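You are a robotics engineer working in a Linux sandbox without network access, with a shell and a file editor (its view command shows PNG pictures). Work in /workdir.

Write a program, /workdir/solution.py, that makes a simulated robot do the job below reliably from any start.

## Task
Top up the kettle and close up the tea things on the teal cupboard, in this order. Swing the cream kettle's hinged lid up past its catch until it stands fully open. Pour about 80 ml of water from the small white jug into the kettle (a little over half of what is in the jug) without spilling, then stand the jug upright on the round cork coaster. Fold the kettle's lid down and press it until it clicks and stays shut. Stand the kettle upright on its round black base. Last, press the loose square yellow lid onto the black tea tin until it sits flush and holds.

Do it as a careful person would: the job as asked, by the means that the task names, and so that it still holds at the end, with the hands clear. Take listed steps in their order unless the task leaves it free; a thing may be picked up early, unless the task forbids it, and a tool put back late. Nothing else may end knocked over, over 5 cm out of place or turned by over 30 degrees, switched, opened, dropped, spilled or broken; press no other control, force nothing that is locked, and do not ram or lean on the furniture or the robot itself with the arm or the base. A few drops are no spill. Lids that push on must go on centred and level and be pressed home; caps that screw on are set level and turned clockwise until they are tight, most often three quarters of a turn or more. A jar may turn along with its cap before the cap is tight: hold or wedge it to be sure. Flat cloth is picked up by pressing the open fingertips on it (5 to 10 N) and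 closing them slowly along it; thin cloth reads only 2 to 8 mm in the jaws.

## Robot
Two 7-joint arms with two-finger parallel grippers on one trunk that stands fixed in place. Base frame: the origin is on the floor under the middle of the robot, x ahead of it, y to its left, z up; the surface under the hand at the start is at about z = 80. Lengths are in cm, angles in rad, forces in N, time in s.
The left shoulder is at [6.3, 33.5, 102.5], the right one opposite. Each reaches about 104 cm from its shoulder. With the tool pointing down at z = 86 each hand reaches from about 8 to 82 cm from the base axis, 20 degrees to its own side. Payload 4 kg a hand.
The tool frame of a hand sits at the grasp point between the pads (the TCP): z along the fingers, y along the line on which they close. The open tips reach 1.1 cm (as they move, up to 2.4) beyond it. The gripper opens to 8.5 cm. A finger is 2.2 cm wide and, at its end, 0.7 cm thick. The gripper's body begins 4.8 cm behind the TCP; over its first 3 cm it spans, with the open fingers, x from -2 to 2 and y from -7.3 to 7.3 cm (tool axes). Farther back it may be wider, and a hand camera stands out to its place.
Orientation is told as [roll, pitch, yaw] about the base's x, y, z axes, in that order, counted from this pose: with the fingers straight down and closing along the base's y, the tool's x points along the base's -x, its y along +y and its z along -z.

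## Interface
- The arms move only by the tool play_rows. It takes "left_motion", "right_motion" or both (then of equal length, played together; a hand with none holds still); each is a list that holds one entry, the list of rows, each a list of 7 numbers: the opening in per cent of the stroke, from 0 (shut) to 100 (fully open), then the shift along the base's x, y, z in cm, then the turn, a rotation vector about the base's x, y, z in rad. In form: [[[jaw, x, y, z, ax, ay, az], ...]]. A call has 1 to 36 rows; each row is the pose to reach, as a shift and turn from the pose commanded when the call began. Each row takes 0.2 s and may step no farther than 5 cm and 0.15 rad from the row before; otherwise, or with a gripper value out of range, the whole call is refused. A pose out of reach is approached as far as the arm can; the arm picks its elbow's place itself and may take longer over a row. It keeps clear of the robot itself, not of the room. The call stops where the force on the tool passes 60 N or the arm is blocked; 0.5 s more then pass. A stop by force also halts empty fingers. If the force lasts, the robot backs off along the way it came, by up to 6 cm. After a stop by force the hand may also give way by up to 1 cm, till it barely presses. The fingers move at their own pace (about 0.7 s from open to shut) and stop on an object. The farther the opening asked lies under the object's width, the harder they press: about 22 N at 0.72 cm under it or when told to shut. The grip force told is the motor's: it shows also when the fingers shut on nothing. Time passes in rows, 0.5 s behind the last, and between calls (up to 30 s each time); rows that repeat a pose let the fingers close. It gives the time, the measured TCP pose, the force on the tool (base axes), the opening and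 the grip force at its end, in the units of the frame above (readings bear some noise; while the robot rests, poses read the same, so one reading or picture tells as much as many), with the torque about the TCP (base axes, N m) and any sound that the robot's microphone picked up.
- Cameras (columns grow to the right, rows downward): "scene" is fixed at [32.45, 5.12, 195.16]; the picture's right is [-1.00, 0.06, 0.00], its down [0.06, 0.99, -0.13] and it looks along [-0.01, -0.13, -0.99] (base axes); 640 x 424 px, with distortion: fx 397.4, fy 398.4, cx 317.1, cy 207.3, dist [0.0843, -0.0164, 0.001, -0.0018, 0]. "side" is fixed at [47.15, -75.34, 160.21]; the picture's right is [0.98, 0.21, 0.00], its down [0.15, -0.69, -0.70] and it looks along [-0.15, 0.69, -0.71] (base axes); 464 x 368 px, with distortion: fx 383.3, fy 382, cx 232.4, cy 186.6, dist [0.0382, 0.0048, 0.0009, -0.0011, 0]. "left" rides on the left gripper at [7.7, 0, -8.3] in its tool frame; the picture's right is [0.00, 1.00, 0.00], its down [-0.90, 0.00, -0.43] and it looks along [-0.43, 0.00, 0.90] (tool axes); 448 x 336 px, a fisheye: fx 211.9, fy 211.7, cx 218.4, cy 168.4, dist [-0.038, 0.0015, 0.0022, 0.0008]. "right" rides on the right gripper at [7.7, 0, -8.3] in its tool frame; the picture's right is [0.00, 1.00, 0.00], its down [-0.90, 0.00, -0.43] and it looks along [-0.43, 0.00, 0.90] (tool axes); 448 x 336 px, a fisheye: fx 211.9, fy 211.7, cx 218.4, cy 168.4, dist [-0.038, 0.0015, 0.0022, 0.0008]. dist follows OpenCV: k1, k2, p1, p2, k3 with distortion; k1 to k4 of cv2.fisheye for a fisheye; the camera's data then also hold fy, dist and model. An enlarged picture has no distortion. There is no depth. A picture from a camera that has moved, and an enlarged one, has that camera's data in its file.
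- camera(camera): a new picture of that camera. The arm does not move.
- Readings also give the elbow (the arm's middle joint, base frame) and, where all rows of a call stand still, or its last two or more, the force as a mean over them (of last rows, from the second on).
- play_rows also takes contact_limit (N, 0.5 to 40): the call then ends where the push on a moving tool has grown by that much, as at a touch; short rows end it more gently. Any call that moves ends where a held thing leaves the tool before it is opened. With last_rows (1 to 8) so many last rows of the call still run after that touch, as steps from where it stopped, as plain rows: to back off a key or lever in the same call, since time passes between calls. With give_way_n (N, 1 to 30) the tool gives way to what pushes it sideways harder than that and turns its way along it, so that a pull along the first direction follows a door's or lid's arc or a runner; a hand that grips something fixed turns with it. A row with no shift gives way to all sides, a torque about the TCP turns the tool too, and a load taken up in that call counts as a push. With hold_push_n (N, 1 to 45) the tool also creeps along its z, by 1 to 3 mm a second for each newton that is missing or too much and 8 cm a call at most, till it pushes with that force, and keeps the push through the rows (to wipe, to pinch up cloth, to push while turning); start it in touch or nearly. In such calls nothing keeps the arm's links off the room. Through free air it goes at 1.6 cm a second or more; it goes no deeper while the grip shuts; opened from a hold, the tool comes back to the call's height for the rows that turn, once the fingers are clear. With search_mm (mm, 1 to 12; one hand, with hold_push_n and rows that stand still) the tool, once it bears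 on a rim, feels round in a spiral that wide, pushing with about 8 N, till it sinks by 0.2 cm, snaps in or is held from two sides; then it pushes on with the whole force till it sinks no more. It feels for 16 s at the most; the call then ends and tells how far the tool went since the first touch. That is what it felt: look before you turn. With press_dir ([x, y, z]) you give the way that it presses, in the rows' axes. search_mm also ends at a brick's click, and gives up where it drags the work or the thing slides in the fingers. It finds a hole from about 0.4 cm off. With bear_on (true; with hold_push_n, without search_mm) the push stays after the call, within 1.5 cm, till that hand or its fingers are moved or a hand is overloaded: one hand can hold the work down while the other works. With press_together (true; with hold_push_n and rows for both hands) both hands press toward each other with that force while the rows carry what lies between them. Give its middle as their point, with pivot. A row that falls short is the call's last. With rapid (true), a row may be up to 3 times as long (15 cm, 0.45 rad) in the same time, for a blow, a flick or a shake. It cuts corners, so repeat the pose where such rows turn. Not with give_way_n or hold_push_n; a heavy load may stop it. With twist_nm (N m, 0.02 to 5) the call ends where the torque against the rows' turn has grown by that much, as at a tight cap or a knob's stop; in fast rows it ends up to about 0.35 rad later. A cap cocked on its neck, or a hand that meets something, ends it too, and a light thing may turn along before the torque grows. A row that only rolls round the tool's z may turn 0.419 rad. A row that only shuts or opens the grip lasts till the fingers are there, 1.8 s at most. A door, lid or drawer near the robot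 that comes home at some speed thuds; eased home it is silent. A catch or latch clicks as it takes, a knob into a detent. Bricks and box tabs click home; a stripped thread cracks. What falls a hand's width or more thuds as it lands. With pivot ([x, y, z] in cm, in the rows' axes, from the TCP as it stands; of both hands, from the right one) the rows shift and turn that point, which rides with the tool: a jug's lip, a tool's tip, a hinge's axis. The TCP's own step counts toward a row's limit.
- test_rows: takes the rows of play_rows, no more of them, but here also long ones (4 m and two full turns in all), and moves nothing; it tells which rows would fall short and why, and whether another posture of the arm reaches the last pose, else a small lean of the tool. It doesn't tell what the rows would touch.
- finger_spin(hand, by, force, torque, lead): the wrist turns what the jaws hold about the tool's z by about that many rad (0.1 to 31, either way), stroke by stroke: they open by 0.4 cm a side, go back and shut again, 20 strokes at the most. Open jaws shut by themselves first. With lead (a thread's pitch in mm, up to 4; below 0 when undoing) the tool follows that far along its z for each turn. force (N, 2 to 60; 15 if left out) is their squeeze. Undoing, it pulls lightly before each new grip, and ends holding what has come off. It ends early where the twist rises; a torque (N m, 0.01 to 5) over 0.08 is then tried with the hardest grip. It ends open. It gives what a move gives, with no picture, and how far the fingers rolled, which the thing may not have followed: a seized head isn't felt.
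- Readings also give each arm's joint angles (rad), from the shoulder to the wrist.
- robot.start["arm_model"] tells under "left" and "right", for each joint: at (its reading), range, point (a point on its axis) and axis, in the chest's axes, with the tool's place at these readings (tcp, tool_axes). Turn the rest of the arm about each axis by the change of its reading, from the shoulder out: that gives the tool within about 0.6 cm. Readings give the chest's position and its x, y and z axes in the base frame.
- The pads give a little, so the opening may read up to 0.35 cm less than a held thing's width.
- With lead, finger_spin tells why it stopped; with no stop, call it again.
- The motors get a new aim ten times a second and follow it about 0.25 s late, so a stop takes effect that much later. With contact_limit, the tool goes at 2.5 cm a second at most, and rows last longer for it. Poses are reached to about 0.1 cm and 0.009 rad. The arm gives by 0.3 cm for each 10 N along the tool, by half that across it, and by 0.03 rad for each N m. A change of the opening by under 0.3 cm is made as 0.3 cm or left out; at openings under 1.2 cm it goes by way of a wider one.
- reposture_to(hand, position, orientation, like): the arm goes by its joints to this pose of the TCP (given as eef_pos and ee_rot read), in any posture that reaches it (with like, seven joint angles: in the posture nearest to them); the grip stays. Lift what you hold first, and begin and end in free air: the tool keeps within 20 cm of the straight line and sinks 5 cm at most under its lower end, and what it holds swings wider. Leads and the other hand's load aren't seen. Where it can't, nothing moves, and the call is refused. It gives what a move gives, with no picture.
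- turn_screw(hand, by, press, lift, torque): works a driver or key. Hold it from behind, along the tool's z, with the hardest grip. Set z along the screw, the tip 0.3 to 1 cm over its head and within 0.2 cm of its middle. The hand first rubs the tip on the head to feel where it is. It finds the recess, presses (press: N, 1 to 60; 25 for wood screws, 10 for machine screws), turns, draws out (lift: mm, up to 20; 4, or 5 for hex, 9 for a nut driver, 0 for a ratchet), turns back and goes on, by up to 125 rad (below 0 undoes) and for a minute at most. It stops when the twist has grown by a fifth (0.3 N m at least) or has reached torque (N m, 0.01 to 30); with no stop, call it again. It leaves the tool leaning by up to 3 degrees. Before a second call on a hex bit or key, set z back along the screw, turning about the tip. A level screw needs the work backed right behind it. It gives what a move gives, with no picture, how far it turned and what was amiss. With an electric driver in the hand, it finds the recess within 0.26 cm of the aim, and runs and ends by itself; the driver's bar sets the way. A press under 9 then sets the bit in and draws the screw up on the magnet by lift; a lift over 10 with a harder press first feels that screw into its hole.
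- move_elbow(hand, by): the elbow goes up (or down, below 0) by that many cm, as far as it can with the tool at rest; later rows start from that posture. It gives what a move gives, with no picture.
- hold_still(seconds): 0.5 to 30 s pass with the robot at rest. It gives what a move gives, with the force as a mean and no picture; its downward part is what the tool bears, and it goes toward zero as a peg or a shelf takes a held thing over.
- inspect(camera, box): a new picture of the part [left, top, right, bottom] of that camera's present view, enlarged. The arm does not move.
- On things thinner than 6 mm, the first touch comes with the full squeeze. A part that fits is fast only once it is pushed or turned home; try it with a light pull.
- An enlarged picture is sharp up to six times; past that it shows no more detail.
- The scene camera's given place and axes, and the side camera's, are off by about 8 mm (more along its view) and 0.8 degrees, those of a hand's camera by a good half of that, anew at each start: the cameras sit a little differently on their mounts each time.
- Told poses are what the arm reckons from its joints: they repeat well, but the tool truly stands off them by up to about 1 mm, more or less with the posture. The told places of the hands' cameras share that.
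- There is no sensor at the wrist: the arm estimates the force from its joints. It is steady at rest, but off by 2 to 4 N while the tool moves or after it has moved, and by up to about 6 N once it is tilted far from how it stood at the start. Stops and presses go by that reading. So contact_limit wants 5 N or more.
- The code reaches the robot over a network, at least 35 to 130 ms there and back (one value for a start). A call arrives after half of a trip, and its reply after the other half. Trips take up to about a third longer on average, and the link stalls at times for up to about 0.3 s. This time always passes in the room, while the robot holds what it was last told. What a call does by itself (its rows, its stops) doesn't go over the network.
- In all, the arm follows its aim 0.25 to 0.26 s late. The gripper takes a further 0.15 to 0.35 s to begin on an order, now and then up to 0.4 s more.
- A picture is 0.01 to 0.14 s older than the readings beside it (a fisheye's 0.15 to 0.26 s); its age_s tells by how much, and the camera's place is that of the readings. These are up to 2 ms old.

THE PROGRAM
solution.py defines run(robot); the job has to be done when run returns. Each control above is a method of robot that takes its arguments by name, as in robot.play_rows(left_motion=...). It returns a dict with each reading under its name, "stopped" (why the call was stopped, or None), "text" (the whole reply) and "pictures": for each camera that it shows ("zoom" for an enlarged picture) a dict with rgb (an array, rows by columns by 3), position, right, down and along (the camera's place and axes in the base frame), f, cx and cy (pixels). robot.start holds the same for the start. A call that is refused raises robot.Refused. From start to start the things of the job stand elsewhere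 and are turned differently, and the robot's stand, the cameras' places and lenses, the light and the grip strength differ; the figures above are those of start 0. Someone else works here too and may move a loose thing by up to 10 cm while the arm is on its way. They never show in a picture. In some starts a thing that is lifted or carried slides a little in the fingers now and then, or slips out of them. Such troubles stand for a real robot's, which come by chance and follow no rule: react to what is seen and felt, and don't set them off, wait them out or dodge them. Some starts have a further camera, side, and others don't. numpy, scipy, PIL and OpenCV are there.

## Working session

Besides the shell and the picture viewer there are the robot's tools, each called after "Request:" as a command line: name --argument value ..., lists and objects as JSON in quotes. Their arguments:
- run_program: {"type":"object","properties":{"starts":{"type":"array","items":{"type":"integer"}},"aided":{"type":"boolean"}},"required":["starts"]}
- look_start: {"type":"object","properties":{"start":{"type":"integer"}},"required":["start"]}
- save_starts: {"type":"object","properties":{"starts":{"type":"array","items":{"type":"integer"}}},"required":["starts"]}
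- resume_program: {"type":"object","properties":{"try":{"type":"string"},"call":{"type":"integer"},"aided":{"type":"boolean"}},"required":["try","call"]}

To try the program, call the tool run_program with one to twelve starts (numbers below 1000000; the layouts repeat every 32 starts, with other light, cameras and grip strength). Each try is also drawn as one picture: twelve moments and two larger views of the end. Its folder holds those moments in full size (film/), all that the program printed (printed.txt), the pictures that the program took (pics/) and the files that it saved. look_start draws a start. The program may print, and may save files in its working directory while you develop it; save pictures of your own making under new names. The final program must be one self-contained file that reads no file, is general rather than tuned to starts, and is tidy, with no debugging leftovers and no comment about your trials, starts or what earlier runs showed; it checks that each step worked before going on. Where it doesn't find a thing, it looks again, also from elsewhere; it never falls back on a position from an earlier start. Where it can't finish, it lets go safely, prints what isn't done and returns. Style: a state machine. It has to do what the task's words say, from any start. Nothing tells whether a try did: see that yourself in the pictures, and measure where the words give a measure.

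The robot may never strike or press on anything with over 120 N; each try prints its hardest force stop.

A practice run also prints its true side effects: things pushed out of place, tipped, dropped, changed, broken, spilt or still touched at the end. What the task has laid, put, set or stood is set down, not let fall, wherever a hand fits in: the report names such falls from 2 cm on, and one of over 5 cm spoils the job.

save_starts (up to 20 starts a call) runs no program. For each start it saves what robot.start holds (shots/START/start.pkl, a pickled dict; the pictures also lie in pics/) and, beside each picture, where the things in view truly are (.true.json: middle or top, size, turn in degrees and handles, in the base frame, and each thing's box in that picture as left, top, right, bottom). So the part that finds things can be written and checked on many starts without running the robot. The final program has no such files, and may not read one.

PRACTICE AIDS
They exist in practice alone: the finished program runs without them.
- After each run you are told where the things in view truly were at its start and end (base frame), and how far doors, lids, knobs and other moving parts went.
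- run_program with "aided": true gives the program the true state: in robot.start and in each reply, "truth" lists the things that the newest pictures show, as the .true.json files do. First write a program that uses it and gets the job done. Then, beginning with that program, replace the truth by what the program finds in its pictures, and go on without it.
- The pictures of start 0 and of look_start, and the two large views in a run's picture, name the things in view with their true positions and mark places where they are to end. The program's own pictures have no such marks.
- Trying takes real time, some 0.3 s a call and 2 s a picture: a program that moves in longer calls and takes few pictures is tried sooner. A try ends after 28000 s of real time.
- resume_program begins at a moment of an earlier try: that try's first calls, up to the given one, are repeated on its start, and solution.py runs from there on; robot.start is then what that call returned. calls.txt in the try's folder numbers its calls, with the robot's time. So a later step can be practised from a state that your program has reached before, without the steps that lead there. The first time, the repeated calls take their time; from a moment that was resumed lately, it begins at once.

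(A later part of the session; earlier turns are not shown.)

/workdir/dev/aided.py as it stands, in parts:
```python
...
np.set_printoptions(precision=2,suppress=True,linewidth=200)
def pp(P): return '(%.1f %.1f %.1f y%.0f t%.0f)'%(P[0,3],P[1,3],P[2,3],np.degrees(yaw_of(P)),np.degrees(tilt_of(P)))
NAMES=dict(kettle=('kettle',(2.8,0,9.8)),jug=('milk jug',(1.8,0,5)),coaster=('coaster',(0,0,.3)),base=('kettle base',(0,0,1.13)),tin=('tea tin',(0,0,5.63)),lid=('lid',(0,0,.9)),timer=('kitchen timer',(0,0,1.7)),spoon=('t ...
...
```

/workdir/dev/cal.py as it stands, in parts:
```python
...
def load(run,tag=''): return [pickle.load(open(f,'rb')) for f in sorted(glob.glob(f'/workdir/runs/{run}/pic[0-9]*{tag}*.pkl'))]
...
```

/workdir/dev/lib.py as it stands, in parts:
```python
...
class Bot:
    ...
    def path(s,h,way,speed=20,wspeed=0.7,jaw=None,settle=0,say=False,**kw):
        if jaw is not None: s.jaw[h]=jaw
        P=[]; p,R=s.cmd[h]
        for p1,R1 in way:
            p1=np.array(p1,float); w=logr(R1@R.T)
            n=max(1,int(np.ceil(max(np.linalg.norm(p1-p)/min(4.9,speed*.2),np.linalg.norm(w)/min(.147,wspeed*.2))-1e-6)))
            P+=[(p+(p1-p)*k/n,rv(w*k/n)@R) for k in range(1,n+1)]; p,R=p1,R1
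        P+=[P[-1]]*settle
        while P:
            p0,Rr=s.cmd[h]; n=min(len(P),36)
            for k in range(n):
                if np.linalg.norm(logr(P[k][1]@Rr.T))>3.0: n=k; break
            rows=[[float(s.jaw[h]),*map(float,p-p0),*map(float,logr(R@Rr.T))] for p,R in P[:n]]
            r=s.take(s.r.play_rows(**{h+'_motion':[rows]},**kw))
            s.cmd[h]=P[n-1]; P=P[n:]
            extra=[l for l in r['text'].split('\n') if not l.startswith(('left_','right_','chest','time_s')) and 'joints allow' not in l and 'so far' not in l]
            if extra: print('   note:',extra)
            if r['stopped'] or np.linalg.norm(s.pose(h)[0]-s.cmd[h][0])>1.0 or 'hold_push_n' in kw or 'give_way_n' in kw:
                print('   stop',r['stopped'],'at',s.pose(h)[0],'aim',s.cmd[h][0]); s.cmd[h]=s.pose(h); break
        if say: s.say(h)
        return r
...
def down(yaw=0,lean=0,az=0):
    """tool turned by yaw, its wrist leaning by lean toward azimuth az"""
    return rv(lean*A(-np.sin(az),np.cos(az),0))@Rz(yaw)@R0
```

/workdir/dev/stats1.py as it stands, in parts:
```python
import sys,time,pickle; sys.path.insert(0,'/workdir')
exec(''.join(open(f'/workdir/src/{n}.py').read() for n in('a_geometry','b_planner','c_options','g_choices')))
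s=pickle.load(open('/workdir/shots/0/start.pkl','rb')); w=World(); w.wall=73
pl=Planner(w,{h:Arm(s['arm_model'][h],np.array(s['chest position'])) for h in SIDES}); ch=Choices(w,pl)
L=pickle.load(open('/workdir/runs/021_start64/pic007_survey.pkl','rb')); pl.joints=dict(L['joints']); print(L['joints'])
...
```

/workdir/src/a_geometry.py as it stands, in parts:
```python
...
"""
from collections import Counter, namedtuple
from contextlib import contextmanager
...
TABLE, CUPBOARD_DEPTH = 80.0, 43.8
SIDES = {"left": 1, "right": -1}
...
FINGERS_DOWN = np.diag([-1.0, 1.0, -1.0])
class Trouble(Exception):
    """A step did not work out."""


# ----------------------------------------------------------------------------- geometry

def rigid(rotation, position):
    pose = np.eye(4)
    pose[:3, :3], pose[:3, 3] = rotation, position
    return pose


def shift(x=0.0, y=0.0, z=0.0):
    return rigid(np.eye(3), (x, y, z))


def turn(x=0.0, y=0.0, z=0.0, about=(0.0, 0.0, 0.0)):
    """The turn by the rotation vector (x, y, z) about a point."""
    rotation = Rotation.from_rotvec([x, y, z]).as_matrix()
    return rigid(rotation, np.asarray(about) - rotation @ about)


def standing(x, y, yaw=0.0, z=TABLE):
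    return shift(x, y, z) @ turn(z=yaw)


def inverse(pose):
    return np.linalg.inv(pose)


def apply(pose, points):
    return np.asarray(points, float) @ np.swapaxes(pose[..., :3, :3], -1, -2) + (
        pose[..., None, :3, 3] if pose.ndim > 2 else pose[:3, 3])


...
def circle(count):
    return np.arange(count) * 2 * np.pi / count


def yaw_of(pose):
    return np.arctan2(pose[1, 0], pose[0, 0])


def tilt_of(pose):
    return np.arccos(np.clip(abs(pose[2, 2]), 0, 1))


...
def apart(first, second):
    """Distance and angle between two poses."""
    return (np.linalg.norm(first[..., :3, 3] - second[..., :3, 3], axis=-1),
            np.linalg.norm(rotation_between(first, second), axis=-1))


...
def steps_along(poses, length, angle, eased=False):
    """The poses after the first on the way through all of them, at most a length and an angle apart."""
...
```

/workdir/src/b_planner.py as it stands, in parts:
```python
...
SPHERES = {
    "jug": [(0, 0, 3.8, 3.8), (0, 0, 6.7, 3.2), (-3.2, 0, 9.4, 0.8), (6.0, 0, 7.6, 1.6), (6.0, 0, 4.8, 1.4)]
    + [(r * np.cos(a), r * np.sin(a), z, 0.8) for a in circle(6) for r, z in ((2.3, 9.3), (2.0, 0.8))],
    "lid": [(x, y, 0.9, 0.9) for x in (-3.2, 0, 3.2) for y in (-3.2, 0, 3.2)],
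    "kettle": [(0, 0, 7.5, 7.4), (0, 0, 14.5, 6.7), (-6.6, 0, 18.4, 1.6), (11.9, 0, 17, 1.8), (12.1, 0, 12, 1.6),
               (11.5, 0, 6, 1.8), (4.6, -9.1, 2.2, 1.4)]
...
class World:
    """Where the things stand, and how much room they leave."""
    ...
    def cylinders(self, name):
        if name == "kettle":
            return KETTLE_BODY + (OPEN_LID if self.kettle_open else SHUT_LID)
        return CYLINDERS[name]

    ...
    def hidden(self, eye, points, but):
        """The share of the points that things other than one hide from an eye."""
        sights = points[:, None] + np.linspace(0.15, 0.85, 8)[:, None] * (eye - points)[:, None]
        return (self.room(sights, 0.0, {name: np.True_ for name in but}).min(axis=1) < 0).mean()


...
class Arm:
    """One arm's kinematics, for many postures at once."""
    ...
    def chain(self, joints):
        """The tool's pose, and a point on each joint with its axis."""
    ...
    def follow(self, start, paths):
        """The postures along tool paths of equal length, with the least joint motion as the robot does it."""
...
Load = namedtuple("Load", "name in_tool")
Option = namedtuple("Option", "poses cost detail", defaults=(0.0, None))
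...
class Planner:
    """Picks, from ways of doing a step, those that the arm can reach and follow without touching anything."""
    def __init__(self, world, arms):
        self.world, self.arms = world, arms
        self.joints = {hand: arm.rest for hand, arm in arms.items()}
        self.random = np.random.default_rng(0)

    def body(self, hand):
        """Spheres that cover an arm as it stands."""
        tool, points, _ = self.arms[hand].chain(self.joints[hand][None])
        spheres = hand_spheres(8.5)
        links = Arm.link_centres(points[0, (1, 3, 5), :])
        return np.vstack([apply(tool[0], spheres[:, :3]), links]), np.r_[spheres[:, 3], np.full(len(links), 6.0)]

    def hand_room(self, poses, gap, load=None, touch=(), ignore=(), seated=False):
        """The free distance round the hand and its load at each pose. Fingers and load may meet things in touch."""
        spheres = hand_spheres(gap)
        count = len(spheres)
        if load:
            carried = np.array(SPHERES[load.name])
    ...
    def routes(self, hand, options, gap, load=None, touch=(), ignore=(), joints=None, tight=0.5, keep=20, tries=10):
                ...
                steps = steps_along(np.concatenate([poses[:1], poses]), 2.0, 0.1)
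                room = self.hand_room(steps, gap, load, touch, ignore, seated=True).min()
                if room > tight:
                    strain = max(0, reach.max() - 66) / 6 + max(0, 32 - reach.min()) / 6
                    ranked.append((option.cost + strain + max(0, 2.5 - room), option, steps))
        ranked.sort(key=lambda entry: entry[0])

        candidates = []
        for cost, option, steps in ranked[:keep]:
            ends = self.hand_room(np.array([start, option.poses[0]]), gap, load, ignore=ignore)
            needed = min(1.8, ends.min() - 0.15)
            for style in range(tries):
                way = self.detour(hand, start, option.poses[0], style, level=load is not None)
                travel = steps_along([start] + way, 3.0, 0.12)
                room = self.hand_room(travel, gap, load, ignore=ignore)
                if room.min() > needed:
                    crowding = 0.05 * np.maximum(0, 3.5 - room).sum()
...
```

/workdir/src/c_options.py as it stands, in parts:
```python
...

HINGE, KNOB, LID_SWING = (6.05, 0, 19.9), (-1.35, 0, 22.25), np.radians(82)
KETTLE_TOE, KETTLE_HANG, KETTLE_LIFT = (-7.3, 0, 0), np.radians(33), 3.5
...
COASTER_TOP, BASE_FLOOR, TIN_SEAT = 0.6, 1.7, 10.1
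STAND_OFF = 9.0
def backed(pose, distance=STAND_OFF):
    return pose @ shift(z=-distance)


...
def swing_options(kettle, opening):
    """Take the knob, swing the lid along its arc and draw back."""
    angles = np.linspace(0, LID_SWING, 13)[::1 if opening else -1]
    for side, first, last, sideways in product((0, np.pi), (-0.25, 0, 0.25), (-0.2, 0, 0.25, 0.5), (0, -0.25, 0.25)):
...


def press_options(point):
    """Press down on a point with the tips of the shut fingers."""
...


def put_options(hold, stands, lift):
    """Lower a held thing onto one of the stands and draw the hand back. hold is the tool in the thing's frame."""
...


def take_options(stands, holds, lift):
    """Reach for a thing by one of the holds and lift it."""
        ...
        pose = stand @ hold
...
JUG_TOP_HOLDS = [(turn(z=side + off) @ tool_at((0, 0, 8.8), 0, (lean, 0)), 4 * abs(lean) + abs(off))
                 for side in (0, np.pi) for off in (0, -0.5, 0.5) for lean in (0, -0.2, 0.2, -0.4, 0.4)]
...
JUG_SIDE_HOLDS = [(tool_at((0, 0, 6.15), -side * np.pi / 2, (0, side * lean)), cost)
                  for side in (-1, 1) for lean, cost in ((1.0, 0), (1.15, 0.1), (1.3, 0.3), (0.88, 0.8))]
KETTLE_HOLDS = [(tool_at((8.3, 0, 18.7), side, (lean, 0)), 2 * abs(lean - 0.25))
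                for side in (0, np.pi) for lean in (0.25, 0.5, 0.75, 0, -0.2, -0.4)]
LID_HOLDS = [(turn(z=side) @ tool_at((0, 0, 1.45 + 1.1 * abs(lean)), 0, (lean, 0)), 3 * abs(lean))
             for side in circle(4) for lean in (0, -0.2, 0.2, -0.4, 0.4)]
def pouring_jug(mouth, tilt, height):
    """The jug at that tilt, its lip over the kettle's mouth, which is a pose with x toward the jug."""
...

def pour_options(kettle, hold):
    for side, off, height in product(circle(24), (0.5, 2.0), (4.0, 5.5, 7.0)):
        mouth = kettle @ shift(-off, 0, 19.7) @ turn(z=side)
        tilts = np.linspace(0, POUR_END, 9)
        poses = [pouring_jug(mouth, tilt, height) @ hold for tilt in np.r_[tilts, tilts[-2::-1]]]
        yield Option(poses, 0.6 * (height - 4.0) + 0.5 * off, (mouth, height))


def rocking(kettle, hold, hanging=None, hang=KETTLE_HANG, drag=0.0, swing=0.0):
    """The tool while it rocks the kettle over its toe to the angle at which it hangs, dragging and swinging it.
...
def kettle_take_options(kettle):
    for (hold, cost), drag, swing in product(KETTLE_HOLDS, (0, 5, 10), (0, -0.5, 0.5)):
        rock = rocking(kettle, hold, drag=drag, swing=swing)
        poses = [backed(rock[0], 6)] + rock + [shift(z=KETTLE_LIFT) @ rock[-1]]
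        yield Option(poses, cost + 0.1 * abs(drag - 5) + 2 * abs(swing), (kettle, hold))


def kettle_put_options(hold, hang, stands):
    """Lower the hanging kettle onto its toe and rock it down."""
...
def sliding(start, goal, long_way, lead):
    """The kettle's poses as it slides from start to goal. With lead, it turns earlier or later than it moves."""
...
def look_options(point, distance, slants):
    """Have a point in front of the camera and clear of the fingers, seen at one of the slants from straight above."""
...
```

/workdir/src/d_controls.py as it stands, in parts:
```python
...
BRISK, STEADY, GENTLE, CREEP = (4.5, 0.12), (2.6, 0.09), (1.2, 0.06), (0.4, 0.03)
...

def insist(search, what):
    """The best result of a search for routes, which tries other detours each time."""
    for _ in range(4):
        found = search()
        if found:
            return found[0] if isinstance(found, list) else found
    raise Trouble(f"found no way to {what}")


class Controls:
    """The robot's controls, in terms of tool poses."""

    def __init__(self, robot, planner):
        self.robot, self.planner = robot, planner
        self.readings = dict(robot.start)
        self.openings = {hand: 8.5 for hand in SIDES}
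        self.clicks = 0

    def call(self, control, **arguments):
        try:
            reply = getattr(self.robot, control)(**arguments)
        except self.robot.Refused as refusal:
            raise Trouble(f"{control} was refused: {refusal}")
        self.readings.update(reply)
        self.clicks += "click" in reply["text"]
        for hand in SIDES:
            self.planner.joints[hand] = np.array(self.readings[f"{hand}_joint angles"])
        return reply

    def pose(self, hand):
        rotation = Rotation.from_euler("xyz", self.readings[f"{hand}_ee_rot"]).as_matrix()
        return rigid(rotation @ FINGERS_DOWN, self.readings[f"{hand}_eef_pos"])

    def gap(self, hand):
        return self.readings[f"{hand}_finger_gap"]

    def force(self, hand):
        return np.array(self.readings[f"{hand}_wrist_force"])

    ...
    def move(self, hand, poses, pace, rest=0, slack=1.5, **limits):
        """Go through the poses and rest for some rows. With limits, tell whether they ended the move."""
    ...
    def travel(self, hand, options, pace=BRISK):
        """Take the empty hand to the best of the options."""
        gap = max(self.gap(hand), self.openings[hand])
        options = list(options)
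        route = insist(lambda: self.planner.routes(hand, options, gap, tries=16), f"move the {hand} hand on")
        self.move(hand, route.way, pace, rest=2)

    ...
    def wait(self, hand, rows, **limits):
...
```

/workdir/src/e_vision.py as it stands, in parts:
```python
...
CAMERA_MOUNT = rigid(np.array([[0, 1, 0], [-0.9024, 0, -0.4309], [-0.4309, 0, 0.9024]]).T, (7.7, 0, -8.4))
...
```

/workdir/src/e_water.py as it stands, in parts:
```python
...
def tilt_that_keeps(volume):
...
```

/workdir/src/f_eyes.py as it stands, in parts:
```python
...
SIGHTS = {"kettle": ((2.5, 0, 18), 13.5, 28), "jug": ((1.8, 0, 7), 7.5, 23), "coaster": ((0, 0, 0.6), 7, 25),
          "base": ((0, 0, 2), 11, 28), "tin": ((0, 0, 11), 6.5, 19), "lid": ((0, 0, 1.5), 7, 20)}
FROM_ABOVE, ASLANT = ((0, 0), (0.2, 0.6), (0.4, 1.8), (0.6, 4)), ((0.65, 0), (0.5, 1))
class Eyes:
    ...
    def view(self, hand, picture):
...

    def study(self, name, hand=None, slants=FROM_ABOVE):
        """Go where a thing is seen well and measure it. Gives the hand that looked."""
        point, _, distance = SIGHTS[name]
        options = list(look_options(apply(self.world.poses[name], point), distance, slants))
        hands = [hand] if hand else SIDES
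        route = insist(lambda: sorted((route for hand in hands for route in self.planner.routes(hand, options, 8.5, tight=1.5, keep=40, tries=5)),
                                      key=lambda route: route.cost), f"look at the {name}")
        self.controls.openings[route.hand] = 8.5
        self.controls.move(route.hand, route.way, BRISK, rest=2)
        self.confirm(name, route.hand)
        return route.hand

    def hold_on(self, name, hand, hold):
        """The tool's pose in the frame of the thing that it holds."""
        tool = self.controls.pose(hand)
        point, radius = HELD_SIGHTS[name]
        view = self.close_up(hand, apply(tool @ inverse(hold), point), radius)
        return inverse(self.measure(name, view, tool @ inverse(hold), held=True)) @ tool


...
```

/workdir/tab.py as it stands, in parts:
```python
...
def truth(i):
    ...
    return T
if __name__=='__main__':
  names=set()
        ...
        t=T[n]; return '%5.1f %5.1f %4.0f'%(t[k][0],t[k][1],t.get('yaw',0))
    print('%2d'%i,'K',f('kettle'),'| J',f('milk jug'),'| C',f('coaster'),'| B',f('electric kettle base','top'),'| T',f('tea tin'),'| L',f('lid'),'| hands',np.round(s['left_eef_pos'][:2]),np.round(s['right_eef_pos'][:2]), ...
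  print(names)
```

```bash
cd /workdir && cat > src/g_choices.py <<'EOF'
# ----------------------------------------------------------------------------- looking ahead

KNOB_OPENING, HANDLE_OPENING, JUG_WIDTH = 4.6, 5.0, 7.1
JUG_LIFT, LID_LIFT = 2.0, 3.0


def cheapest_first(routes):
    return sorted(routes, key=lambda route: route.cost)


def varied(routes, count):
    """The first of the routes that differ in their hand or hold."""
    firsts = {}
    for route in routes:
        firsts.setdefault((route.hand, id(route.detail[1])), route)
    return list(firsts.values())[:count]


class Choices:
    """Chooses hands, holds and places so that the steps that follow can be done too."""

    def __init__(self, world, planner):
        self.world, self.planner = world, planner

    @contextmanager
    def supposing(self, kettle_open=None, **poses):
        before = dict(self.world.poses), self.world.kettle_open
        self.world.poses.update(poses)
        if kettle_open is not None:
            self.world.kettle_open = kettle_open
        try:
            yield
        finally:
            self.world.poses, self.world.kettle_open = before

    def either_hand(self, options, gap, **how):
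        options = list(options)
        return cheapest_first(route for hand in SIDES for route in self.planner.routes(hand, options, gap, **how))

    def swings(self, opening, **how):
        with self.supposing(kettle_open=not opening):
            options = swing_options(self.world.poses["kettle"], opening)
            return self.either_hand(options, KNOB_OPENING, touch=["kettle"], **how)

    def pours(self, hand, hold, **how):
        options = pour_options(self.world.poses["kettle"], hold)
        return self.planner.routes(hand, options, JUG_WIDTH, Load("jug", inverse(hold)), **how)

    def takes(self, name, **how):
        pose = self.world.poses[name]
        if name == "kettle":
            return self.either_hand(kettle_take_options(pose), HANDLE_OPENING, touch=[name], **how)
        holds, lift = (JUG_TOP_HOLDS, JUG_LIFT) if name == "jug" else (LID_HOLDS, LID_LIFT)
        return self.either_hand(take_options([(pose, 0)], holds, lift), 8.5, touch=[name], **how)

    def puts(self, name, hand, hold, stands, onto=(), hang=KETTLE_HANG, **how):
        if name == "kettle":
            options, gap = kettle_put_options(hold, hang, stands), HANDLE_OPENING
        else:
            options, gap = put_options(hold, stands, JUG_LIFT if name == "jug" else LID_LIFT), 8.5
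        return self.planner.routes(hand, options, gap, Load(name, inverse(hold)), touch=onto, **how)

    def transfers(self, name, stands, onto=(), **how):
        """Pairs of routes that take a thing and put it on one of the stands, the cheapest first."""
        pairs = [(take, put) for take in varied(self.takes(name, keep=40, **how), 5 * self.planner.effort)
                 for put in self.puts(name, take.hand, take.detail[1], stands, onto, joints=take.joints, **how)]
        return sorted(pairs, key=lambda pair: pair[0].cost + pair[1].cost)

    def stands_on(self, name):
        """The ways in which its partner may stand on a thing. The kettle's handle and switch keep off the mains cord."""
        height, count = {"coaster": (COASTER_TOP, 24), "base": (BASE_FLOOR, 24), "tin": (TIN_SEAT, 4)}[name]
        pose = self.world.poses[name]
        stands = [standing(*pose[:2, 3], yaw_of(pose) + angle, TABLE + height) for angle in circle(count)]
        if name != "base":
            return [(stand, 0.0) for stand in stands]
        cords = [np.arctan2(*apply(inverse(stand), self.world.poses["plug"][:3, 3])[1::-1]) for stand in stands]
        return list(zip(stands, np.interp(np.degrees(cords), (-180, -110, -60, 30, 70, 110, 180), (2, 2, 6, 6, 0, 0, 2))))

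    def own_room(self, name, poses):
        """The free distance round a thing at each of the poses on the table."""
        spheres = np.array(SPHERES[name])
        return self.world.room(apply(poses, spheres[:, :3]), spheres[:, 3], {name: np.True_}, np.True_).min(axis=1)

    def free_stands(self, name, spacing, count):
        """Places on the bare top where a thing could stand, costed by their distance from where it is."""
        here = self.world.poses[name]
        front = self.world.wall - CUPBOARD_DEPTH + (10 if name == "kettle" else 6)
        spots = [here[:2, 3]] + list(product(np.arange(front, self.world.wall - 6, spacing), np.arange(-30, 31, spacing)))
        stands = np.array([standing(x, y, yaw) for (x, y), yaw in product(spots, circle(count))])
        room = self.own_room(name, stands)
        return [(stand, apart(here, stand)[0] / 8 + max(0, 3 - free)) for stand, free in zip(stands, room) if free > 1.5]

    def pouring_take(self, **how):
        """A way to take the jug from the side, where it stands, from which it can be poured."""
        options = take_options([(self.world.poses["jug"], 0)], JUG_SIDE_HOLDS, JUG_LIFT)
        found = []
        with self.supposing(kettle_open=True):
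            for take in self.either_hand(options, 8.5, touch=["jug"], **how):
                hold = take.detail[1]
                pours = self.pours(take.hand, hold, joints=take.joints, **how)
                if len(pours) > 1:
                    direct = self.puts("jug", take.hand, hold, self.stands_on("coaster"), ["coaster"], joints=pours[0].joints)
                    found.append(take._replace(cost=take.cost + pours[0].cost + (direct[0].cost if direct else 4)))
        return min(found, key=lambda take: take.cost, default=None)

    def pouring_holds(self, **how):
        """The hands and holds with which the kettle could be filled with ease, the best first."""
        found = []
        with self.supposing(kettle_open=True):
            for hold, cost in JUG_SIDE_HOLDS:
                options = [option for option in pour_options(self.world.poses["kettle"], hold, heights=(4.0, 5.5))
                           if self.planner.hand_room(np.array(option.poses[:9]), JUG_WIDTH, Load("jug", inverse(hold))).min() > how["tight"]]
                for hand in SIDES:
                    routes = self.planner.routes(hand, options, JUG_WIDTH, ignore=["jug"], keep=8, tries=6, **how)
                    if routes and routes[0].cost < 5:
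                        found.append((routes[0].cost + cost, hand, hold))
        return sorted(found, key=lambda entry: entry[0])

    def jug_move(self, **how):
        """Routes that move the jug to where it can be taken for pouring."""
        stands = self.free_stands("jug", 7.0, 12)
        tried, found = [], []
        for _, hand, hold in self.pouring_holds(**how):
            with self.supposing(kettle_open=True):
                options = take_options(stands, [(hold, 0)], JUG_LIFT)
                takes = self.planner.routes(hand, options, 8.5, ignore=["jug"], keep=60, tries=5, **how)
            for stand in [take.detail[0] for take in takes if id(take.detail[0]) not in tried][:3]:
                tried.append(id(stand))
                with self.supposing(jug=stand):
                    take = self.pouring_take(**how)
                pairs = take and self.transfers("jug", [(stand, 0)], tight=0.4)
                if pairs:
                    found.append((take.cost + pairs[0][0].cost + pairs[0][1].cost, pairs[0]))
            if len(found) >= 3:
                break
        return min(found, key=lambda entry: entry[0], default=(0, None))[1]

    def slides(self, stands):
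        """For each of the stands in turn that can be reached, a route that slides the kettle there by its handle."""
        here = self.world.poses["kettle"]
        grips = self.either_hand(take_options([(here, 0)], KETTLE_HOLDS, 0.1), HANDLE_OPENING, touch=["kettle"], tight=0.3)
        needed = min(1.2, self.own_room("kettle", here[None])[0] - 0.2)
        for stand in stands if grips else []:
            paths = [(sliding(here, stand, long_way, lead), 2 * long_way + 0.3 * abs(lead))
                     for long_way, lead in product((0, 1), (0, -1, 1))]
            paths = [(path, cost) for path, cost in paths if self.own_room("kettle", path).min() > needed]
            found = []
            for grip in varied(grips, 6):
                hold = grip.detail[1]
                options = [Option(list(shift(z=0.1) @ path @ hold), cost) for path, cost in paths]
                for slide in self.planner.routes(grip.hand, options, HANDLE_OPENING, Load("kettle", inverse(hold)),
                                                 joints=grip.joints, tight=min(0.3, needed), tries=1):
                    found.append(grip._replace(poses=grip.poses[:2] + slide.poses, detail=stand, cost=grip.cost + slide.cost))
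            if found:
                yield cheapest_first(found)[0]

    def kettle_slide(self, serves):
        """A route that slides the kettle to where it serves. Near places with the handle to the right come first."""
        ranked = sorted(self.free_stands("kettle", 6.0, 8), key=lambda entry: (
            entry[1] + 1.5 * entry[0][1, 0] + max(0, entry[0][0, 3] - 50) / 4 + self.planner.random.uniform(0, self.planner.effort)))
        for route in islice(self.slides(stand for stand, _ in ranked), 8):
            with self.supposing(kettle=route.detail):
                if serves():
                    return route


EOF
python - <<'EOF'
def sub(path, old, new, count=1):
    s=open(path).read(); assert old in s, (path, old); open(path,'w').write(s.replace(old,new,count))
import os; os.chdir('/workdir')
sub('src/c_options.py','def pour_options(kettle, hold):','def pour_options(kettle, hold, heights=(4.0, 5.5, 7.0)):')
sub('src/c_options.py','(0.5, 2.0), (4.0, 5.5, 7.0)):','(0.5, 2.0), heights):')
sub('src/c_options.py','''    for (hold, cost), drag, swing in product(KETTLE_HOLDS, (0, 5, 10), (0, -0.5, 0.5)):''','''    on_table = kettle[2, 3] < TABLE + 0.5
    for (hold, cost), drag, swing in product(KETTLE_HOLDS, (0, 5, 10) if on_table else (0,), (0, -0.5, 0.5)):''')
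s=open('src/d_controls.py').read()
a=s.index('def insist('); b=s.index('class Controls')
s=s[:a]+s[b:]
s=s.replace("route = insist(lambda","route = self.planner.insist(lambda")
s=s.replace("self.clicks = 0","self.heard = Counter()").replace('''self.clicks += "click" in reply["text"]''','''self.heard.update(re.findall(r"click|snap", " ".join(re.findall(r"heard:.*", reply["text"]))))''')
open('src/d_controls.py','w').write(s)
sub('src/a_geometry.py','from collections import','import re\nfrom collections import')
sub('src/b_planner.py','''        self.random = np.random.default_rng(0)
''','''        self.random = np.random.default_rng(0)
        self.effort = 1

    def insist(self, search, what):
        """The best result of a search for routes, which is repeated with more options and other detours."""
        try:
            for self.effort in (1, 2, 3):
                found = search()
                if found:
                    return found[0] if isinstance(found, list) else found
        finally:
            self.effort = 1
        raise Trouble(f"found no way to {what}")
''')
sub('src/b_planner.py','ranked[:keep]:','ranked[:keep * self.effort]:')
s=open('src/f_eyes.py').read()
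a=s.index('    def study('); b=s.index('    def hold_on')
s=s[:a]+'''    def study(self, name, hand=None, slants=FROM_ABOVE):
        """Go where a thing is seen well and measure it. Gives the hand that looked."""
        point, radius, distance = SIGHTS[name]
        point = apply(self.world.poses[name], point)
        outline = point + 0.6 * radius * np.c_[np.cos(circle(6)), np.sin(circle(6)), np.zeros(6)]
        options = [option._replace(cost=option.cost + 12 * self.world.hidden(
            apply(option.poses[0], CAMERA_MOUNT[:3, 3]), outline, [name])) for option in look_options(point, distance, slants)]
        route = self.planner.insist(lambda: cheapest_first(
            route for hand in ([hand] if hand else SIDES)
            for route in self.planner.routes(hand, options, 8.5, tight=1.5, keep=40, tries=5)), f"look at the {name}")
        self.controls.openings[route.hand] = 8.5
        self.controls.move(route.hand, route.way, BRISK, rest=2)
        self.confirm(name, route.hand)
        return route.hand

'''+s[b:]
open('src/f_eyes.py','w').write(s)
EOF
cat > src/h_job.py <<'EOF'
# ----------------------------------------------------------------------------- the job

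POUR_ML = 80.0
KNOB_WIDTHS, HANDLE_WIDTHS, NECK_WIDTHS, BELLY_WIDTHS, LID_WIDTHS = (1.9, 2.8), (1.9, 2.8), (5.6, 6.7), (6.4, 7.6), (7.8, 8.35)


class Job:
    """The states of the job. Each does its step, checks it and gives the name of the state that follows."""

    def __init__(self, robot):
        chest = np.array(robot.start["chest position"])
        self.world = World()
        self.planner = Planner(self.world, {hand: Arm(robot.start["arm_model"][hand], chest) for hand in SIDES})
        self.controls = Controls(robot, self.planner)
        self.choices = Choices(self.world, self.planner)
        self.eyes = Eyes(self.world, self.planner, self.controls)
        self.hand = self.held = self.hold = self.first_hold = self.taken_from = None
        self.after_survey, self.visits = "arrange", Counter()
        self.first_fill, self.poured = None, 0.0

    # ------------------------------------------------------------------------- shared moves

    def park(self):
        if self.hand:
            self.controls.park(self.hand)
        self.hand = None

    def study(self, name, slants=FROM_ABOVE):
        """Measure a thing closely, with the hand that is at work if it can get a view."""
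        if self.hand:
            try:
                self.eyes.study(name, self.hand, slants)
                return
            except NoWay:
                self.park()
        self.hand = self.eyes.study(name, None, slants)

    def offset(self, name, support):
        """From the middle of a thing to that of its support, on the level."""
        return (self.world.poses[support][:3, 3] - self.world.poses[name][:3, 3]) * (1, 1, 0)

    def correction(self, name):
        """Look at a thing from where the hand is and give the change that fits a plan to where it is seen."""
        expected = self.world.poses[name]
        seen = self.eyes.confirm(name, self.hand)
        distance, angle = apart(expected, seen)
        if distance > 1.5 or angle > 0.2:
            raise Trouble(f"the {name} is no longer where it was")
        return seen @ inverse(expected)

    def seize(self, name, route, opening, widths):
        """Reach for a thing along a route and shut the fingers on the expected width. Gives the rest of the route."""
        self.hand = route.hand
        self.controls.openings[self.hand] = opening
        self.controls.move(self.hand, route.way, BRISK, rest=1)
        poses = self.correction(name) @ np.array(route.poses)
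        self.controls.move(self.hand, poses[:1], GENTLE)
        if self.controls.move(self.hand, poses[1:2], GENTLE, rest=1, contact_limit=9):
            raise Trouble(f"the hand met something on its way to the {name}")
        if not widths[0] < self.controls.grip(self.hand, 0) < widths[1]:
            raise Trouble(f"the fingers did not close on the {name} as they should")
        return poses[2:]

    def let_go(self, opening, distance):
        self.controls.grip(self.hand, opening)
        self.held = None
        self.controls.move(self.hand, [backed(self.controls.pose(self.hand), distance)], GENTLE, slack=4)

    def take(self, name, route, widths):
        """Pick a thing up and find out how it lies in the hand."""
        poses = self.seize(name, route, HANDLE_OPENING if name == "kettle" else 8.5, widths)
        self.held, self.taken_from = name, self.world.poses[name]
        self.hold = self.first_hold = route.detail[1]
        self.controls.move(self.hand, poses, GENTLE, rest=3)
        self.check_hold()

    def check_hold(self):
        """See how the held thing lies in the fingers now."""
        self.hold = self.eyes.hold_on(self.held, self.hand, self.hold)
        if apart(self.hold, self.first_hold)[0] > 1.2:
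            raise Trouble(f"the {self.held} has slid in the fingers")

    def hang(self):
        return tilt_of(self.controls.pose(self.hand) @ inverse(self.hold))

    def carry(self, stands, onto=(), tight=0.2):
        """Carry the held thing to just above one of the stands. Gives that stand and the swivel for setting it down."""
        route = self.planner.insist(lambda: self.choices.puts(self.held, self.hand, self.hold, stands, onto, self.hang(), tight=tight),
                                    f"set the {self.held} down")
        self.controls.move(self.hand, route.way, STEADY, rest=3)
        return route.detail

    def lower(self, stand, swivel=0.0):
        """Set the held thing down on the stand under it and let go."""
        name, hand = self.held, self.hand
        if name == "kettle":
            rock = rocking(stand, self.hold @ turn(y=swivel), self.hold, self.hang())[::-1]
            self.controls.move(hand, [shift(z=0.8) @ rock[0]], GENTLE)
            self.controls.move(hand, rock[:-1], CREEP, rest=2)
            self.controls.move(hand, [shift(z=-0.2) @ rock[-1]], (0.12, 0.01), contact_limit=9)
        else:
            self.controls.move(hand, [shift(z=-0.15) @ stand @ self.hold], CREEP, rest=1, contact_limit=9)
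        self.world.poses[name] = stand
        self.let_go(HANDLE_OPENING if name == "kettle" else 8.5, 6 if name != "jug" else STAND_OFF)

    def put(self, stands, onto=()):
        stand, swivel = self.carry(stands, onto)
        self.check_hold()
        self.lower(stand, swivel)

    def slide(self, route):
        """Slide the kettle by its handle."""
        self.controls.move(route.hand, self.seize("kettle", route, HANDLE_OPENING, HANDLE_WIDTHS), GENTLE, rest=2)
        self.world.poses["kettle"] = route.detail
        self.let_go(HANDLE_OPENING, 6)

    def swing(self, opening):
        """Swing the kettle's lid by its knob, and keep hold of it."""
        route = self.planner.insist(lambda: self.choices.swings(opening, tight=0.3), "swing the kettle's lid")
        poses = self.seize("kettle", route, KNOB_OPENING, KNOB_WIDTHS)
        self.world.kettle_open = True
        self.controls.move(self.hand, poses[:-1], GENTLE, rest=2)

    def press(self, point, force, names):
        """Press down on a point with the shut fingers."""
        route = self.planner.insist(lambda: self.choices.either_hand(press_options(point), 0, touch=names, tight=0.2), "press")
        self.hand = route.hand
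        self.controls.openings[self.hand] = 0
        self.controls.move(self.hand, route.way, BRISK)
        self.controls.move(self.hand, [shift(z=0.3) @ route.poses[1]], GENTLE, contact_limit=9)
        self.controls.wait(self.hand, 15, hold_push_n=force, press_dir=[0, 0, -1])
        self.controls.move(self.hand, [shift(z=2) @ route.poses[0]], GENTLE, slack=4)

    def recover(self):
        """Set down what is held, let go and draw back."""
        if self.held and self.controls.gap(self.hand) > 1.0:
            if np.linalg.norm((self.controls.pose(self.hand) @ inverse(self.hold) - self.taken_from)[:2, 3]) > 1.5:
                self.carry([(self.taken_from, 0)] + self.choices.free_stands(self.held, 7.0, 8), tight=-1)
            self.lower(self.taken_from)
        elif self.hand:
            self.let_go(min(8.5, self.controls.gap(self.hand) + 2.5), 7)
        self.park()

    # ------------------------------------------------------------------------- states

    def survey(self):
        self.eyes.survey()
        return self.after_survey

    def arrange(self):
        """Turn or shift the kettle and the jug, if need be, to where the arms can work with them."""
        self.study("jug")
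        self.study("kettle")
        self.park()
        choices = self.choices

        def swings():
            return choices.swings(True, tight=0.5) and choices.swings(False, tight=0.5)

        if swings():
            if choices.pouring_take(tight=0.8):
                return "take_jug" if self.world.kettle_open else "open_lid"
            pair = choices.jug_move(tight=0.8)
            if pair:
                self.take("jug", pair[0], NECK_WIDTHS)
                self.put([(pair[1].detail[0], 0)])
                return "arrange"
        self.slide(self.planner.insist(lambda: choices.kettle_slide(lambda: swings() and (
            choices.pouring_take(tight=1.0) or choices.jug_move(tight=1.0))), "bring the kettle within reach"))
        return "arrange"

    def open_lid(self):
        self.swing(True)
        self.let_go(KNOB_OPENING, 5)
        self.study("kettle")
        if not self.world.kettle_open:
            raise Trouble("the kettle's lid does not stand open")
        self.controls.heard.clear()
        self.study("coaster")
        self.park()
        return "take_jug"

    def take_jug(self):
        self.take("jug", self.planner.insist(lambda: self.choices.pouring_take(tight=0.4), "take the jug"), BELLY_WIDTHS)
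        return "pour"

    def pour(self):
        hand = self.hand
        route = self.planner.insist(lambda: self.choices.pours(hand, self.hold, tight=0.3, tries=16), "bring the jug over the kettle")
        self.controls.move(hand, route.way, STEADY, rest=3)
        mouth, height = self.correction("kettle") @ route.detail[0], route.detail[1]
        self.check_hold()
        self.first_fill = 150.0
        tilt = tilt_that_keeps(self.first_fill - POUR_ML)
        onset = tilt_that_keeps(self.first_fill) - 0.1

        def swing(first, last, pace, rest):
            poses = [pouring_jug(mouth, angle, height) @ self.hold for angle in np.linspace(first, last, 12)]
            self.controls.move(hand, poses, pace, rest)

        swing(0, onset, GENTLE, 0)
        swing(onset, tilt, (0.5, 0.015), 10)
        swing(tilt, 0, GENTLE, 8)
        self.poured = 80
        self.check_hold()
        return "set_jug"

    def set_jug(self):
        try:
            self.put(self.choices.stands_on("coaster"), ["coaster"])
        except NoWay:
            self.put([(self.taken_from, 0)] + self.choices.free_stands("jug", 7.0, 12))
        return "centre_jug"

    def centre_jug(self):
        self.study("jug", ASLANT)
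        if np.linalg.norm(self.offset("jug", "coaster")) > 4:
            self.study("coaster")
        else:
            self.eyes.confirm("coaster", self.hand)
        self.park()
        if np.linalg.norm(self.offset("jug", "coaster")) < 1.3:
            return "close_lid"
        stands = self.choices.stands_on("coaster")
        take, _ = self.planner.insist(lambda: self.choices.transfers("jug", stands, ["coaster"], tight=0.3), "move the jug to the coaster")
        self.take("jug", take, NECK_WIDTHS)
        return "set_jug"

    def close_lid(self):
        if self.world.kettle_open:
            self.swing(False)
            self.controls.wait(self.hand, 10, hold_push_n=15, press_dir=[0, 0, -1])
            self.let_go(KNOB_OPENING, 5)
        elif not self.controls.heard["click"]:
            self.press(apply(self.world.poses["kettle"], (KNOB[0], 0, KNOB_TOP)), 25, ["kettle"])
        self.study("kettle")
        if self.world.kettle_open or not self.controls.heard["click"]:
            raise Trouble("the kettle's lid has not clicked shut")
        return "move_kettle"

    def move_kettle(self):
        on_table = self.world.poses["kettle"][2, 3] < TABLE + 0.5
        if on_table:
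            self.study("base")
        self.park()
        stands = self.choices.stands_on("base")

        def transfers():
            return self.choices.transfers("kettle", stands, ["base"], tight=0.3)

        pairs = transfers()
        if on_table and not (pairs and pairs[0][0].cost + pairs[0][1].cost < 9 + 3 * self.visits["move_kettle"]):
            self.slide(self.planner.insist(lambda: self.choices.kettle_slide(transfers), "bring the kettle within reach"))
            self.study("kettle")
            return "move_kettle"
        self.take("kettle", self.planner.insist(lambda: pairs or transfers(), "carry the kettle")[0], HANDLE_WIDTHS)
        self.put(stands, ["base"])
        return "centre_kettle"

    def centre_kettle(self):
        self.study("kettle", ASLANT)
        self.eyes.confirm("base", self.hand)
        self.park()
        offset = self.offset("kettle", "base")
        print("   seat", pp(self.world.poses["kettle"]), pp(self.world.poses["base"]))
        if np.linalg.norm(offset) < 0.55 + 0.25 * (self.visits["centre_kettle"] - 1):
            return "set_lid"
        if np.linalg.norm(offset) > 3:
            return "move_kettle"
        with self.choices.supposing(base=shift(z=-9) @ self.world.poses["base"]):
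            route = self.planner.insist(lambda: next(self.choices.slides([shift(*offset) @ self.world.poses["kettle"]]), None), "centre the kettle")
        self.slide(route)
        return "centre_kettle"

    def set_lid(self):
        self.study("tin")
        self.study("lid")
        self.park()
        stands = self.choices.stands_on("tin")
        take, _ = self.planner.insist(lambda: self.choices.transfers("lid", stands, ["tin"], tight=0.2), "carry the yellow lid")
        self.controls.heard.clear()
        self.take("lid", take, LID_WIDTHS)
        stand, _ = self.carry(stands, ["tin"])
        stand = self.correction("tin") @ stand
        self.check_hold()
        self.controls.move(self.hand, [shift(z=1.9) @ stand @ self.hold], GENTLE, rest=1)
        self.lower(stand)
        self.eyes.confirm("lid", self.hand)
        print("   lid", pp(self.world.poses["lid"]), pp(self.world.poses["tin"]))
        self.park()
        return "press_lid"

    def press_lid(self):
        self.press(apply(self.world.poses["lid"], (0, 0, 1.8)), 35, ["lid", "tin"])
        self.study("lid", ASLANT)
        self.park()
        if not self.controls.heard["snap"]:
            raise Trouble("the yellow lid has not snapped home")
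        return "done"


# Where to go on after a trouble, if not in the same state.
RETRY = {"open_lid": "arrange", "take_jug": "arrange", "pour": "arrange", "set_jug": "centre_jug", "press_lid": "set_lid"}
MOST_VISITS = 7


def run(robot):
    job, state = Job(robot), "survey"
    while state != "done":
        job.visits[state] += 1
        if job.visits[state] > (3 if state == "survey" else 1) * MOST_VISITS:
            job.park()
            print(f"Not done: {state}")
            return
        try:
            state = getattr(job, state)()
        except Trouble as trouble:
            print(f"{state}: {trouble}")
            if state != "survey":
                job.after_survey = RETRY.get(state, state)
            try:
                job.recover()
            except Trouble as trouble:
                print(f"Not done: {state}, as {trouble}")
                return
            state = "survey"
EOF
python - <<'EOF'
def sub(path, old, new, count=1):
    s=open(path).read(); assert old in s, (path, old); open(path,'w').write(s.replace(old,new,count))
import os; os.chdir('/workdir')
sub('src/a_geometry.py','''    """A step did not work out."""
''','''    """A step did not work out."""


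class NoWay(Trouble):
    """The arms cannot do a step as things stand."""
''')
sub('src/b_planner.py','raise Trouble(f"found no way','raise NoWay(f"found no way')
sub('src/c_options.py','HINGE, KNOB, LID_SWING = (6.05, 0, 19.9), (-1.35, 0, 22.25), np.radians(82)','HINGE, KNOB, KNOB_TOP, LID_SWING = (6.05, 0, 19.9), (-1.35, 0, 22.25), 22.75, np.radians(82)')
EOF
cat > dev/fake.py <<'EOF'
"""Kinematic stand-in for the robot: runs the job's logic on layouts without physics or pictures."""
import sys,time,pickle,subprocess,glob; sys.path.insert(0,'/workdir')
exec(''.join(open(f).read() for f in sorted(glob.glob('/workdir/src/[a-z]_*.py'))))
from tab import truth
np.set_printoptions(precision=2,suppress=True,linewidth=200)
def pp(P): return '(%.1f %.1f %.1f y%.0f t%.0f)'%(P[0,3],P[1,3],P[2,3],np.degrees(yaw_of(P)),np.degrees(tilt_of(P)))
def layout(i):
    T=truth(i%32)
    off={6:(0,0),7:(5,-5),9:(5,-5),12:(15,5),13:(0,0),20:(0,5),29:(5,0)}.get(i%32) or ((T['lid']['centre'][0]-46,T['lid']['centre'][1]-27) if 'lid' in T else (0,0))
    def P(n,o=0,k='centre'): return standing(*T[n][k][:2],np.radians(T[n]['yaw']))@shift(-o)
    poses=dict(kettle=P('kettle',2.8),jug=P('milk jug',1.8),coaster=P('coaster'),base=P('electric kettle base',0,'top'),tin=P('tea tin'),lid=standing(46+off[0],27+off[1]),timer=standing(57+off[0],38+off[1]),spoon=standing(35+off[0],37+off[1]),plug=standing(68.3+off[0],-46+off[1],0,98))
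    if i>=32:
        rng=np.random.default_rng(i); w=World(); w.wall=68.1+off[0]; w.poses=poses
        for n in ('kettle','jug','coaster','tin','lid'):
            for _ in range(200):
                Q=shift(*rng.uniform(-6,6,2))@poses[n]@turn(z=rng.uniform(-3,3)); C=np.array(w.cylinders(n)); c=apply(Q,C[:,:3]*(1,1,0)); c[:,2]=80.3
                if w.room(c,C[:,2],{n:np.True_},np.True_).min()>1.5 and Q[0,3]>24.3+off[0]+(8 if n=='kettle' else 5): poses[n]=Q; break
    return poses,68.1+off[0]
class Fake:
    class Refused(Exception): pass
    def __init__(s,i):
        s.start=pickle.load(open(f'/workdir/shots/{i%32}/start.pkl','rb')); s.poses,s.wall=layout(i); s.open=False; s.t=0; s.held=None; s.text=''
        s.arms={h:Arm(s.start['arm_model'][h],np.array(s.start['chest position'])) for h in SIDES}; s.q={h:a.rest.copy() for h,a in s.arms.items()}; s.gap={h:8.5 for h in SIDES}; s.log=[]
    def tool(s,h): return s.arms[h].chain(s.q[h][None])[0][0]
    def reply(s):
        r=dict(stopped=None,text=s.text,time_s=s.t); s.text=''
        for h in SIDES:
            T=s.tool(h); r[h+'_eef_pos']=T[:3,3]; r[h+'_ee_rot']=Rotation.from_matrix(T[:3,:3]@FINGERS_DOWN).as_euler('xyz'); r[h+'_finger_gap']=s.gap[h]; r[h+'_joint angles']=s.q[h]; r[h+'_wrist_force']=np.zeros(3)
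        return r
    def play_rows(s,left_motion=None,right_motion=None,**k):
        h='left' if left_motion else 'right'; rows=np.array((left_motion or right_motion)[0]); T=s.tool(h); assert len(rows)<=36
        if 'hold_push_n' in k:
            s.text='heard: snap' if s.gap[h]==0 else 'heard: click'; return s.reply()
        P=np.array([T]+[rigid(turn(*r[4:])[:3,:3]@T[:3,:3],T[:3,3]+r[1:4]) for r in rows]); d,a=apart(P[:-1],P[1:])
        if d.max()>5 or a.max()>.15: raise s.Refused('row too long')
        for G in steps_along(P,2.5,.08): s.q[h]=np.clip(s.arms[h].follow(s.q[h],G[None,None])[0][0,-1],*s.arms[h].limits.T)
        s.t+=.2*len(rows)+.6; T=s.tool(h); want=rows[-1,0]*.085
        if s.held and s.held[0]==h and s.held[1]!='knob': s.poses[s.held[1]]=T@s.held[2]
        if want>s.gap[h]+.1 or (want>1 and not s.held):
            if s.held and s.held[0]==h:
                if s.held[1]=='knob': s.open=T[2,3]>106
                else: P=s.poses[s.held[1]]; s.poses[s.held[1]]=standing(*P[:2,3],yaw_of(P),80+min((0,.6,1.7,10.1),key=lambda z:abs(80+z-P[2,3])))
                s.held=None
            s.gap[h]=want
        elif want<1 and not s.held:
            s.gap[h]=0; K=s.poses['kettle']
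            for n,p,w in (('knob',apply(K@turn(y=LID_SWING*s.open,about=HINGE),KNOB),2.4),('kettle',apply(K,(8.3,0,18.7)),2.38),('jug',apply(s.poses['jug'],(0,0,8.8)),6),('jug',apply(s.poses['jug'],(0,0,6.15)),7.1),('lid',apply(s.poses['lid'],(0,0,1.6)),8.1)):
                if np.linalg.norm(p-T[:3,3])<(2 if n=='knob' else 1): s.gap[h]=w; s.held=(h,n,None if n=='knob' else inverse(T)@s.poses[n]); s.log.append(h[0]+':'+n)
        return s.reply()
    def reposture_to(s,hand,position,orientation,like):
        G=rigid(Rotation.from_euler('xyz',orientation).as_matrix()@FINGERS_DOWN,position); s.q[hand]=s.arms[hand].follow(np.array(like),np.array([[G]*4]))[0][0,-1]; s.t+=3; return s.reply()
    def hold_still(s,seconds): return s.reply()
class FakeEyes(Eyes):
    def picture(s,h): pass
    def close_up(s,*a): pass
    def calibrate(s,h): pass
    def take_stock(s,v): R=s.controls.robot; s.world.poses=dict(R.poses); s.world.wall=R.wall; s.world.kettle_open=R.open
    def confirm(s,name,hand):
        R=s.controls.robot
        if name=='kettle': s.world.kettle_open=R.open
        s.world.poses[name]=R.poses[name]; return R.poses[name]
    def hold_on(s,name,hand,hold): return inverse(s.controls.robot.poses[name])@s.controls.pose(hand)
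    def water(s,*a): s.fills=getattr(s,'fills',[70,70,70,70,85,150]); return s.fills.pop() if len(s.fills)>1 else 70
Eyes=FakeEyes
if __name__=='__main__':
    P=print
    for i in map(int,sys.argv[1:]):
        R=Fake(i); t=time.time(); said=[]; print=lambda *a: said.append(' '.join(map(str,a))) if not str(a[0]).startswith('   ') else None
        run(R); ok=all(np.linalg.norm((R.poses[a]-R.poses[b])[:2,3])<1 for a,b in(('jug','coaster'),('kettle','base'),('lid','tin')))
        P(i,'ok ' if ok else 'BAD','%3.0fs cpu %3.0fs'%(R.t,time.time()-t),' '.join(R.log),'|',' | '.join(said[:5]),flush=True)
EOF
cat /tmp/s1.txt /tmp/s2.txt | grep -v left | sort -s -k1,1n | tail -15; export OMP_NUM_THREADS=1; timeout 500 python dev/fake.py 0 6
```

```text
48 -24 7/4 2.7 s0.5 | 0/4 2.8 s0.5 | 0/4 4.1 s0.4 | 0/4 3.6 s0.4 | 2/2 4.2 s0.4 | 5/2 2.5 s0.3 | 8/2 2.2 s0.3 | 8/1 2.3 s0.6
48 -16 6/4 3.2 s0.6 | 0/4 2.8 s0.6 | 0/7 3.2 s0.6 | 0/3 2.9 s0.5 | 2/1 4.5 s0.5 | 5/1 2.5 s0.4 | 8/0 2.2 s0.4 | 8/0 2.3 s0.6
48  -8 7/4 3.8 s0.7 | 1/5 2.4 s0.7 | 0/8 3.1 s0.6 | 0/5 2.8 s0.8 | 2/1 4.3 s0.6 | 5/0 2.6 s0.6 | 8/0 2.2 s0.7 | 8/0 2.2 s0.9
48   0 6/4 3.9 s1.2 | 0/6 2.2 s1.2 | 0/8 2.4 s0.9 | 0/5 3.1 s0.8 | 1/2 4.3 s0.9 | 5/0 2.6 s1.1 | 8/0 2.5 s1.0 | 6/0 2.3 s0.9
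48   8 4/6 3.8 s0.6 | 0/8 2.2 s0.7 | 0/8 2.2 s0.5 | 0/5 2.6 s0.4 | 1/2 4.4 s0.5 | 4/0 3.5 s0.7 | 7/0 3.3 s0.5 | 4/0 2.5 s0.5
54 -24 8/6 2.8 s0.5 | 0/4 2.6 s0.5 | 0/7 3.9 s0.5 | 0/4 4.4 s0.6 | 0/0 9.9 s0.4 | 4/2 2.8 s0.3 | 8/2 2.3 s0.6 | 8/1 2.2 s0.6
54 -16 8/4 2.7 s0.6 | 1/6 2.3 s0.6 | 0/8 2.9 s0.6 | 0/4 3.4 s0.8 | 0/0 9.9 s0.6 | 4/1 2.6 s0.6 | 8/0 2.2 s0.7 | 8/0 2.2 s0.8
54  -8 8/5 2.9 s1.2 | 1/8 2.1 s1.1 | 0/8 3.0 s1.3 | 0/4 2.9 s1.3 | 0/0 9.9 s1.0 | 4/0 3.0 s1.0 | 8/0 2.3 s1.0 | 8/1 2.2 s1.6
54   0 8/8 3.0 s2.3 | 1/8 2.1 s2.0 | 0/8 2.4 s1.1 | 0/4 2.7 s1.2 | 0/0 9.9 s1.3 | 4/0 3.0 s1.3 | 8/0 2.6 s1.2 | 8/1 2.2 s2.0
54   8 8/8 3.3 s1.0 | 0/8 2.1 s1.5 | 0/8 2.2 s0.8 | 0/4 2.6 s0.8 | 0/0 9.9 s0.8 | 4/0 3.0 s1.2 | 8/0 2.6 s1.1 | 8/1 2.3 s0.9
60 -24 8/8 2.2 s2.1 | 1/8 2.1 s1.6 | 0/5 4.2 s1.5 | 0/0 9.9 s1.0 | 0/0 9.9 s1.1 | 0/0 9.9 s0.9 | 7/1 3.0 s1.6 | 8/6 2.2 s1.4
60 -16 8/8 2.3 s1.9 | 1/8 2.1 s2.1 | 0/7 3.4 s1.8 | 0/0 9.9 s1.4 | 0/0 9.9 s1.2 | 0/0 9.9 s1.1 | 7/0 2.9 s1.5 | 8/4 2.2 s2.0
60  -8 8/8 2.6 s3.0 | 1/8 2.1 s3.3 | 0/7 3.1 s2.4 | 0/0 9.9 s1.9 | 0/0 9.9 s1.2 | 0/0 9.9 s1.2 | 7/1 2.7 s1.6 | 8/1 2.2 s2.3
60   0 8/8 2.4 s3.7 | 2/8 2.1 s3.0 | 0/7 2.9 s2.0 | 0/0 9.9 s1.2 | 0/0 9.9 s1.5 | 0/0 9.9 s1.3 | 7/0 2.9 s2.1 | 8/2 2.1 s3.2
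60   8 8/8 2.5 s3.3 | 4/8 2.2 s2.3 | 1/7 2.9 s1.5 | 0/0 9.9 s1.1 | 0/0 9.9 s1.2 | 0/0 9.9 s2.1 | 7/0 3.5 s2.2 | 8/1 2.1 s3.1
0 ok  353s cpu  38s r:kettle l:jug r:knob l:jug r:knob r:kettle l:lid | 
6 ok  440s cpu  78s l:kettle r:jug r:kettle r:jug r:knob l:jug r:knob r:kettle l:lid | 
```

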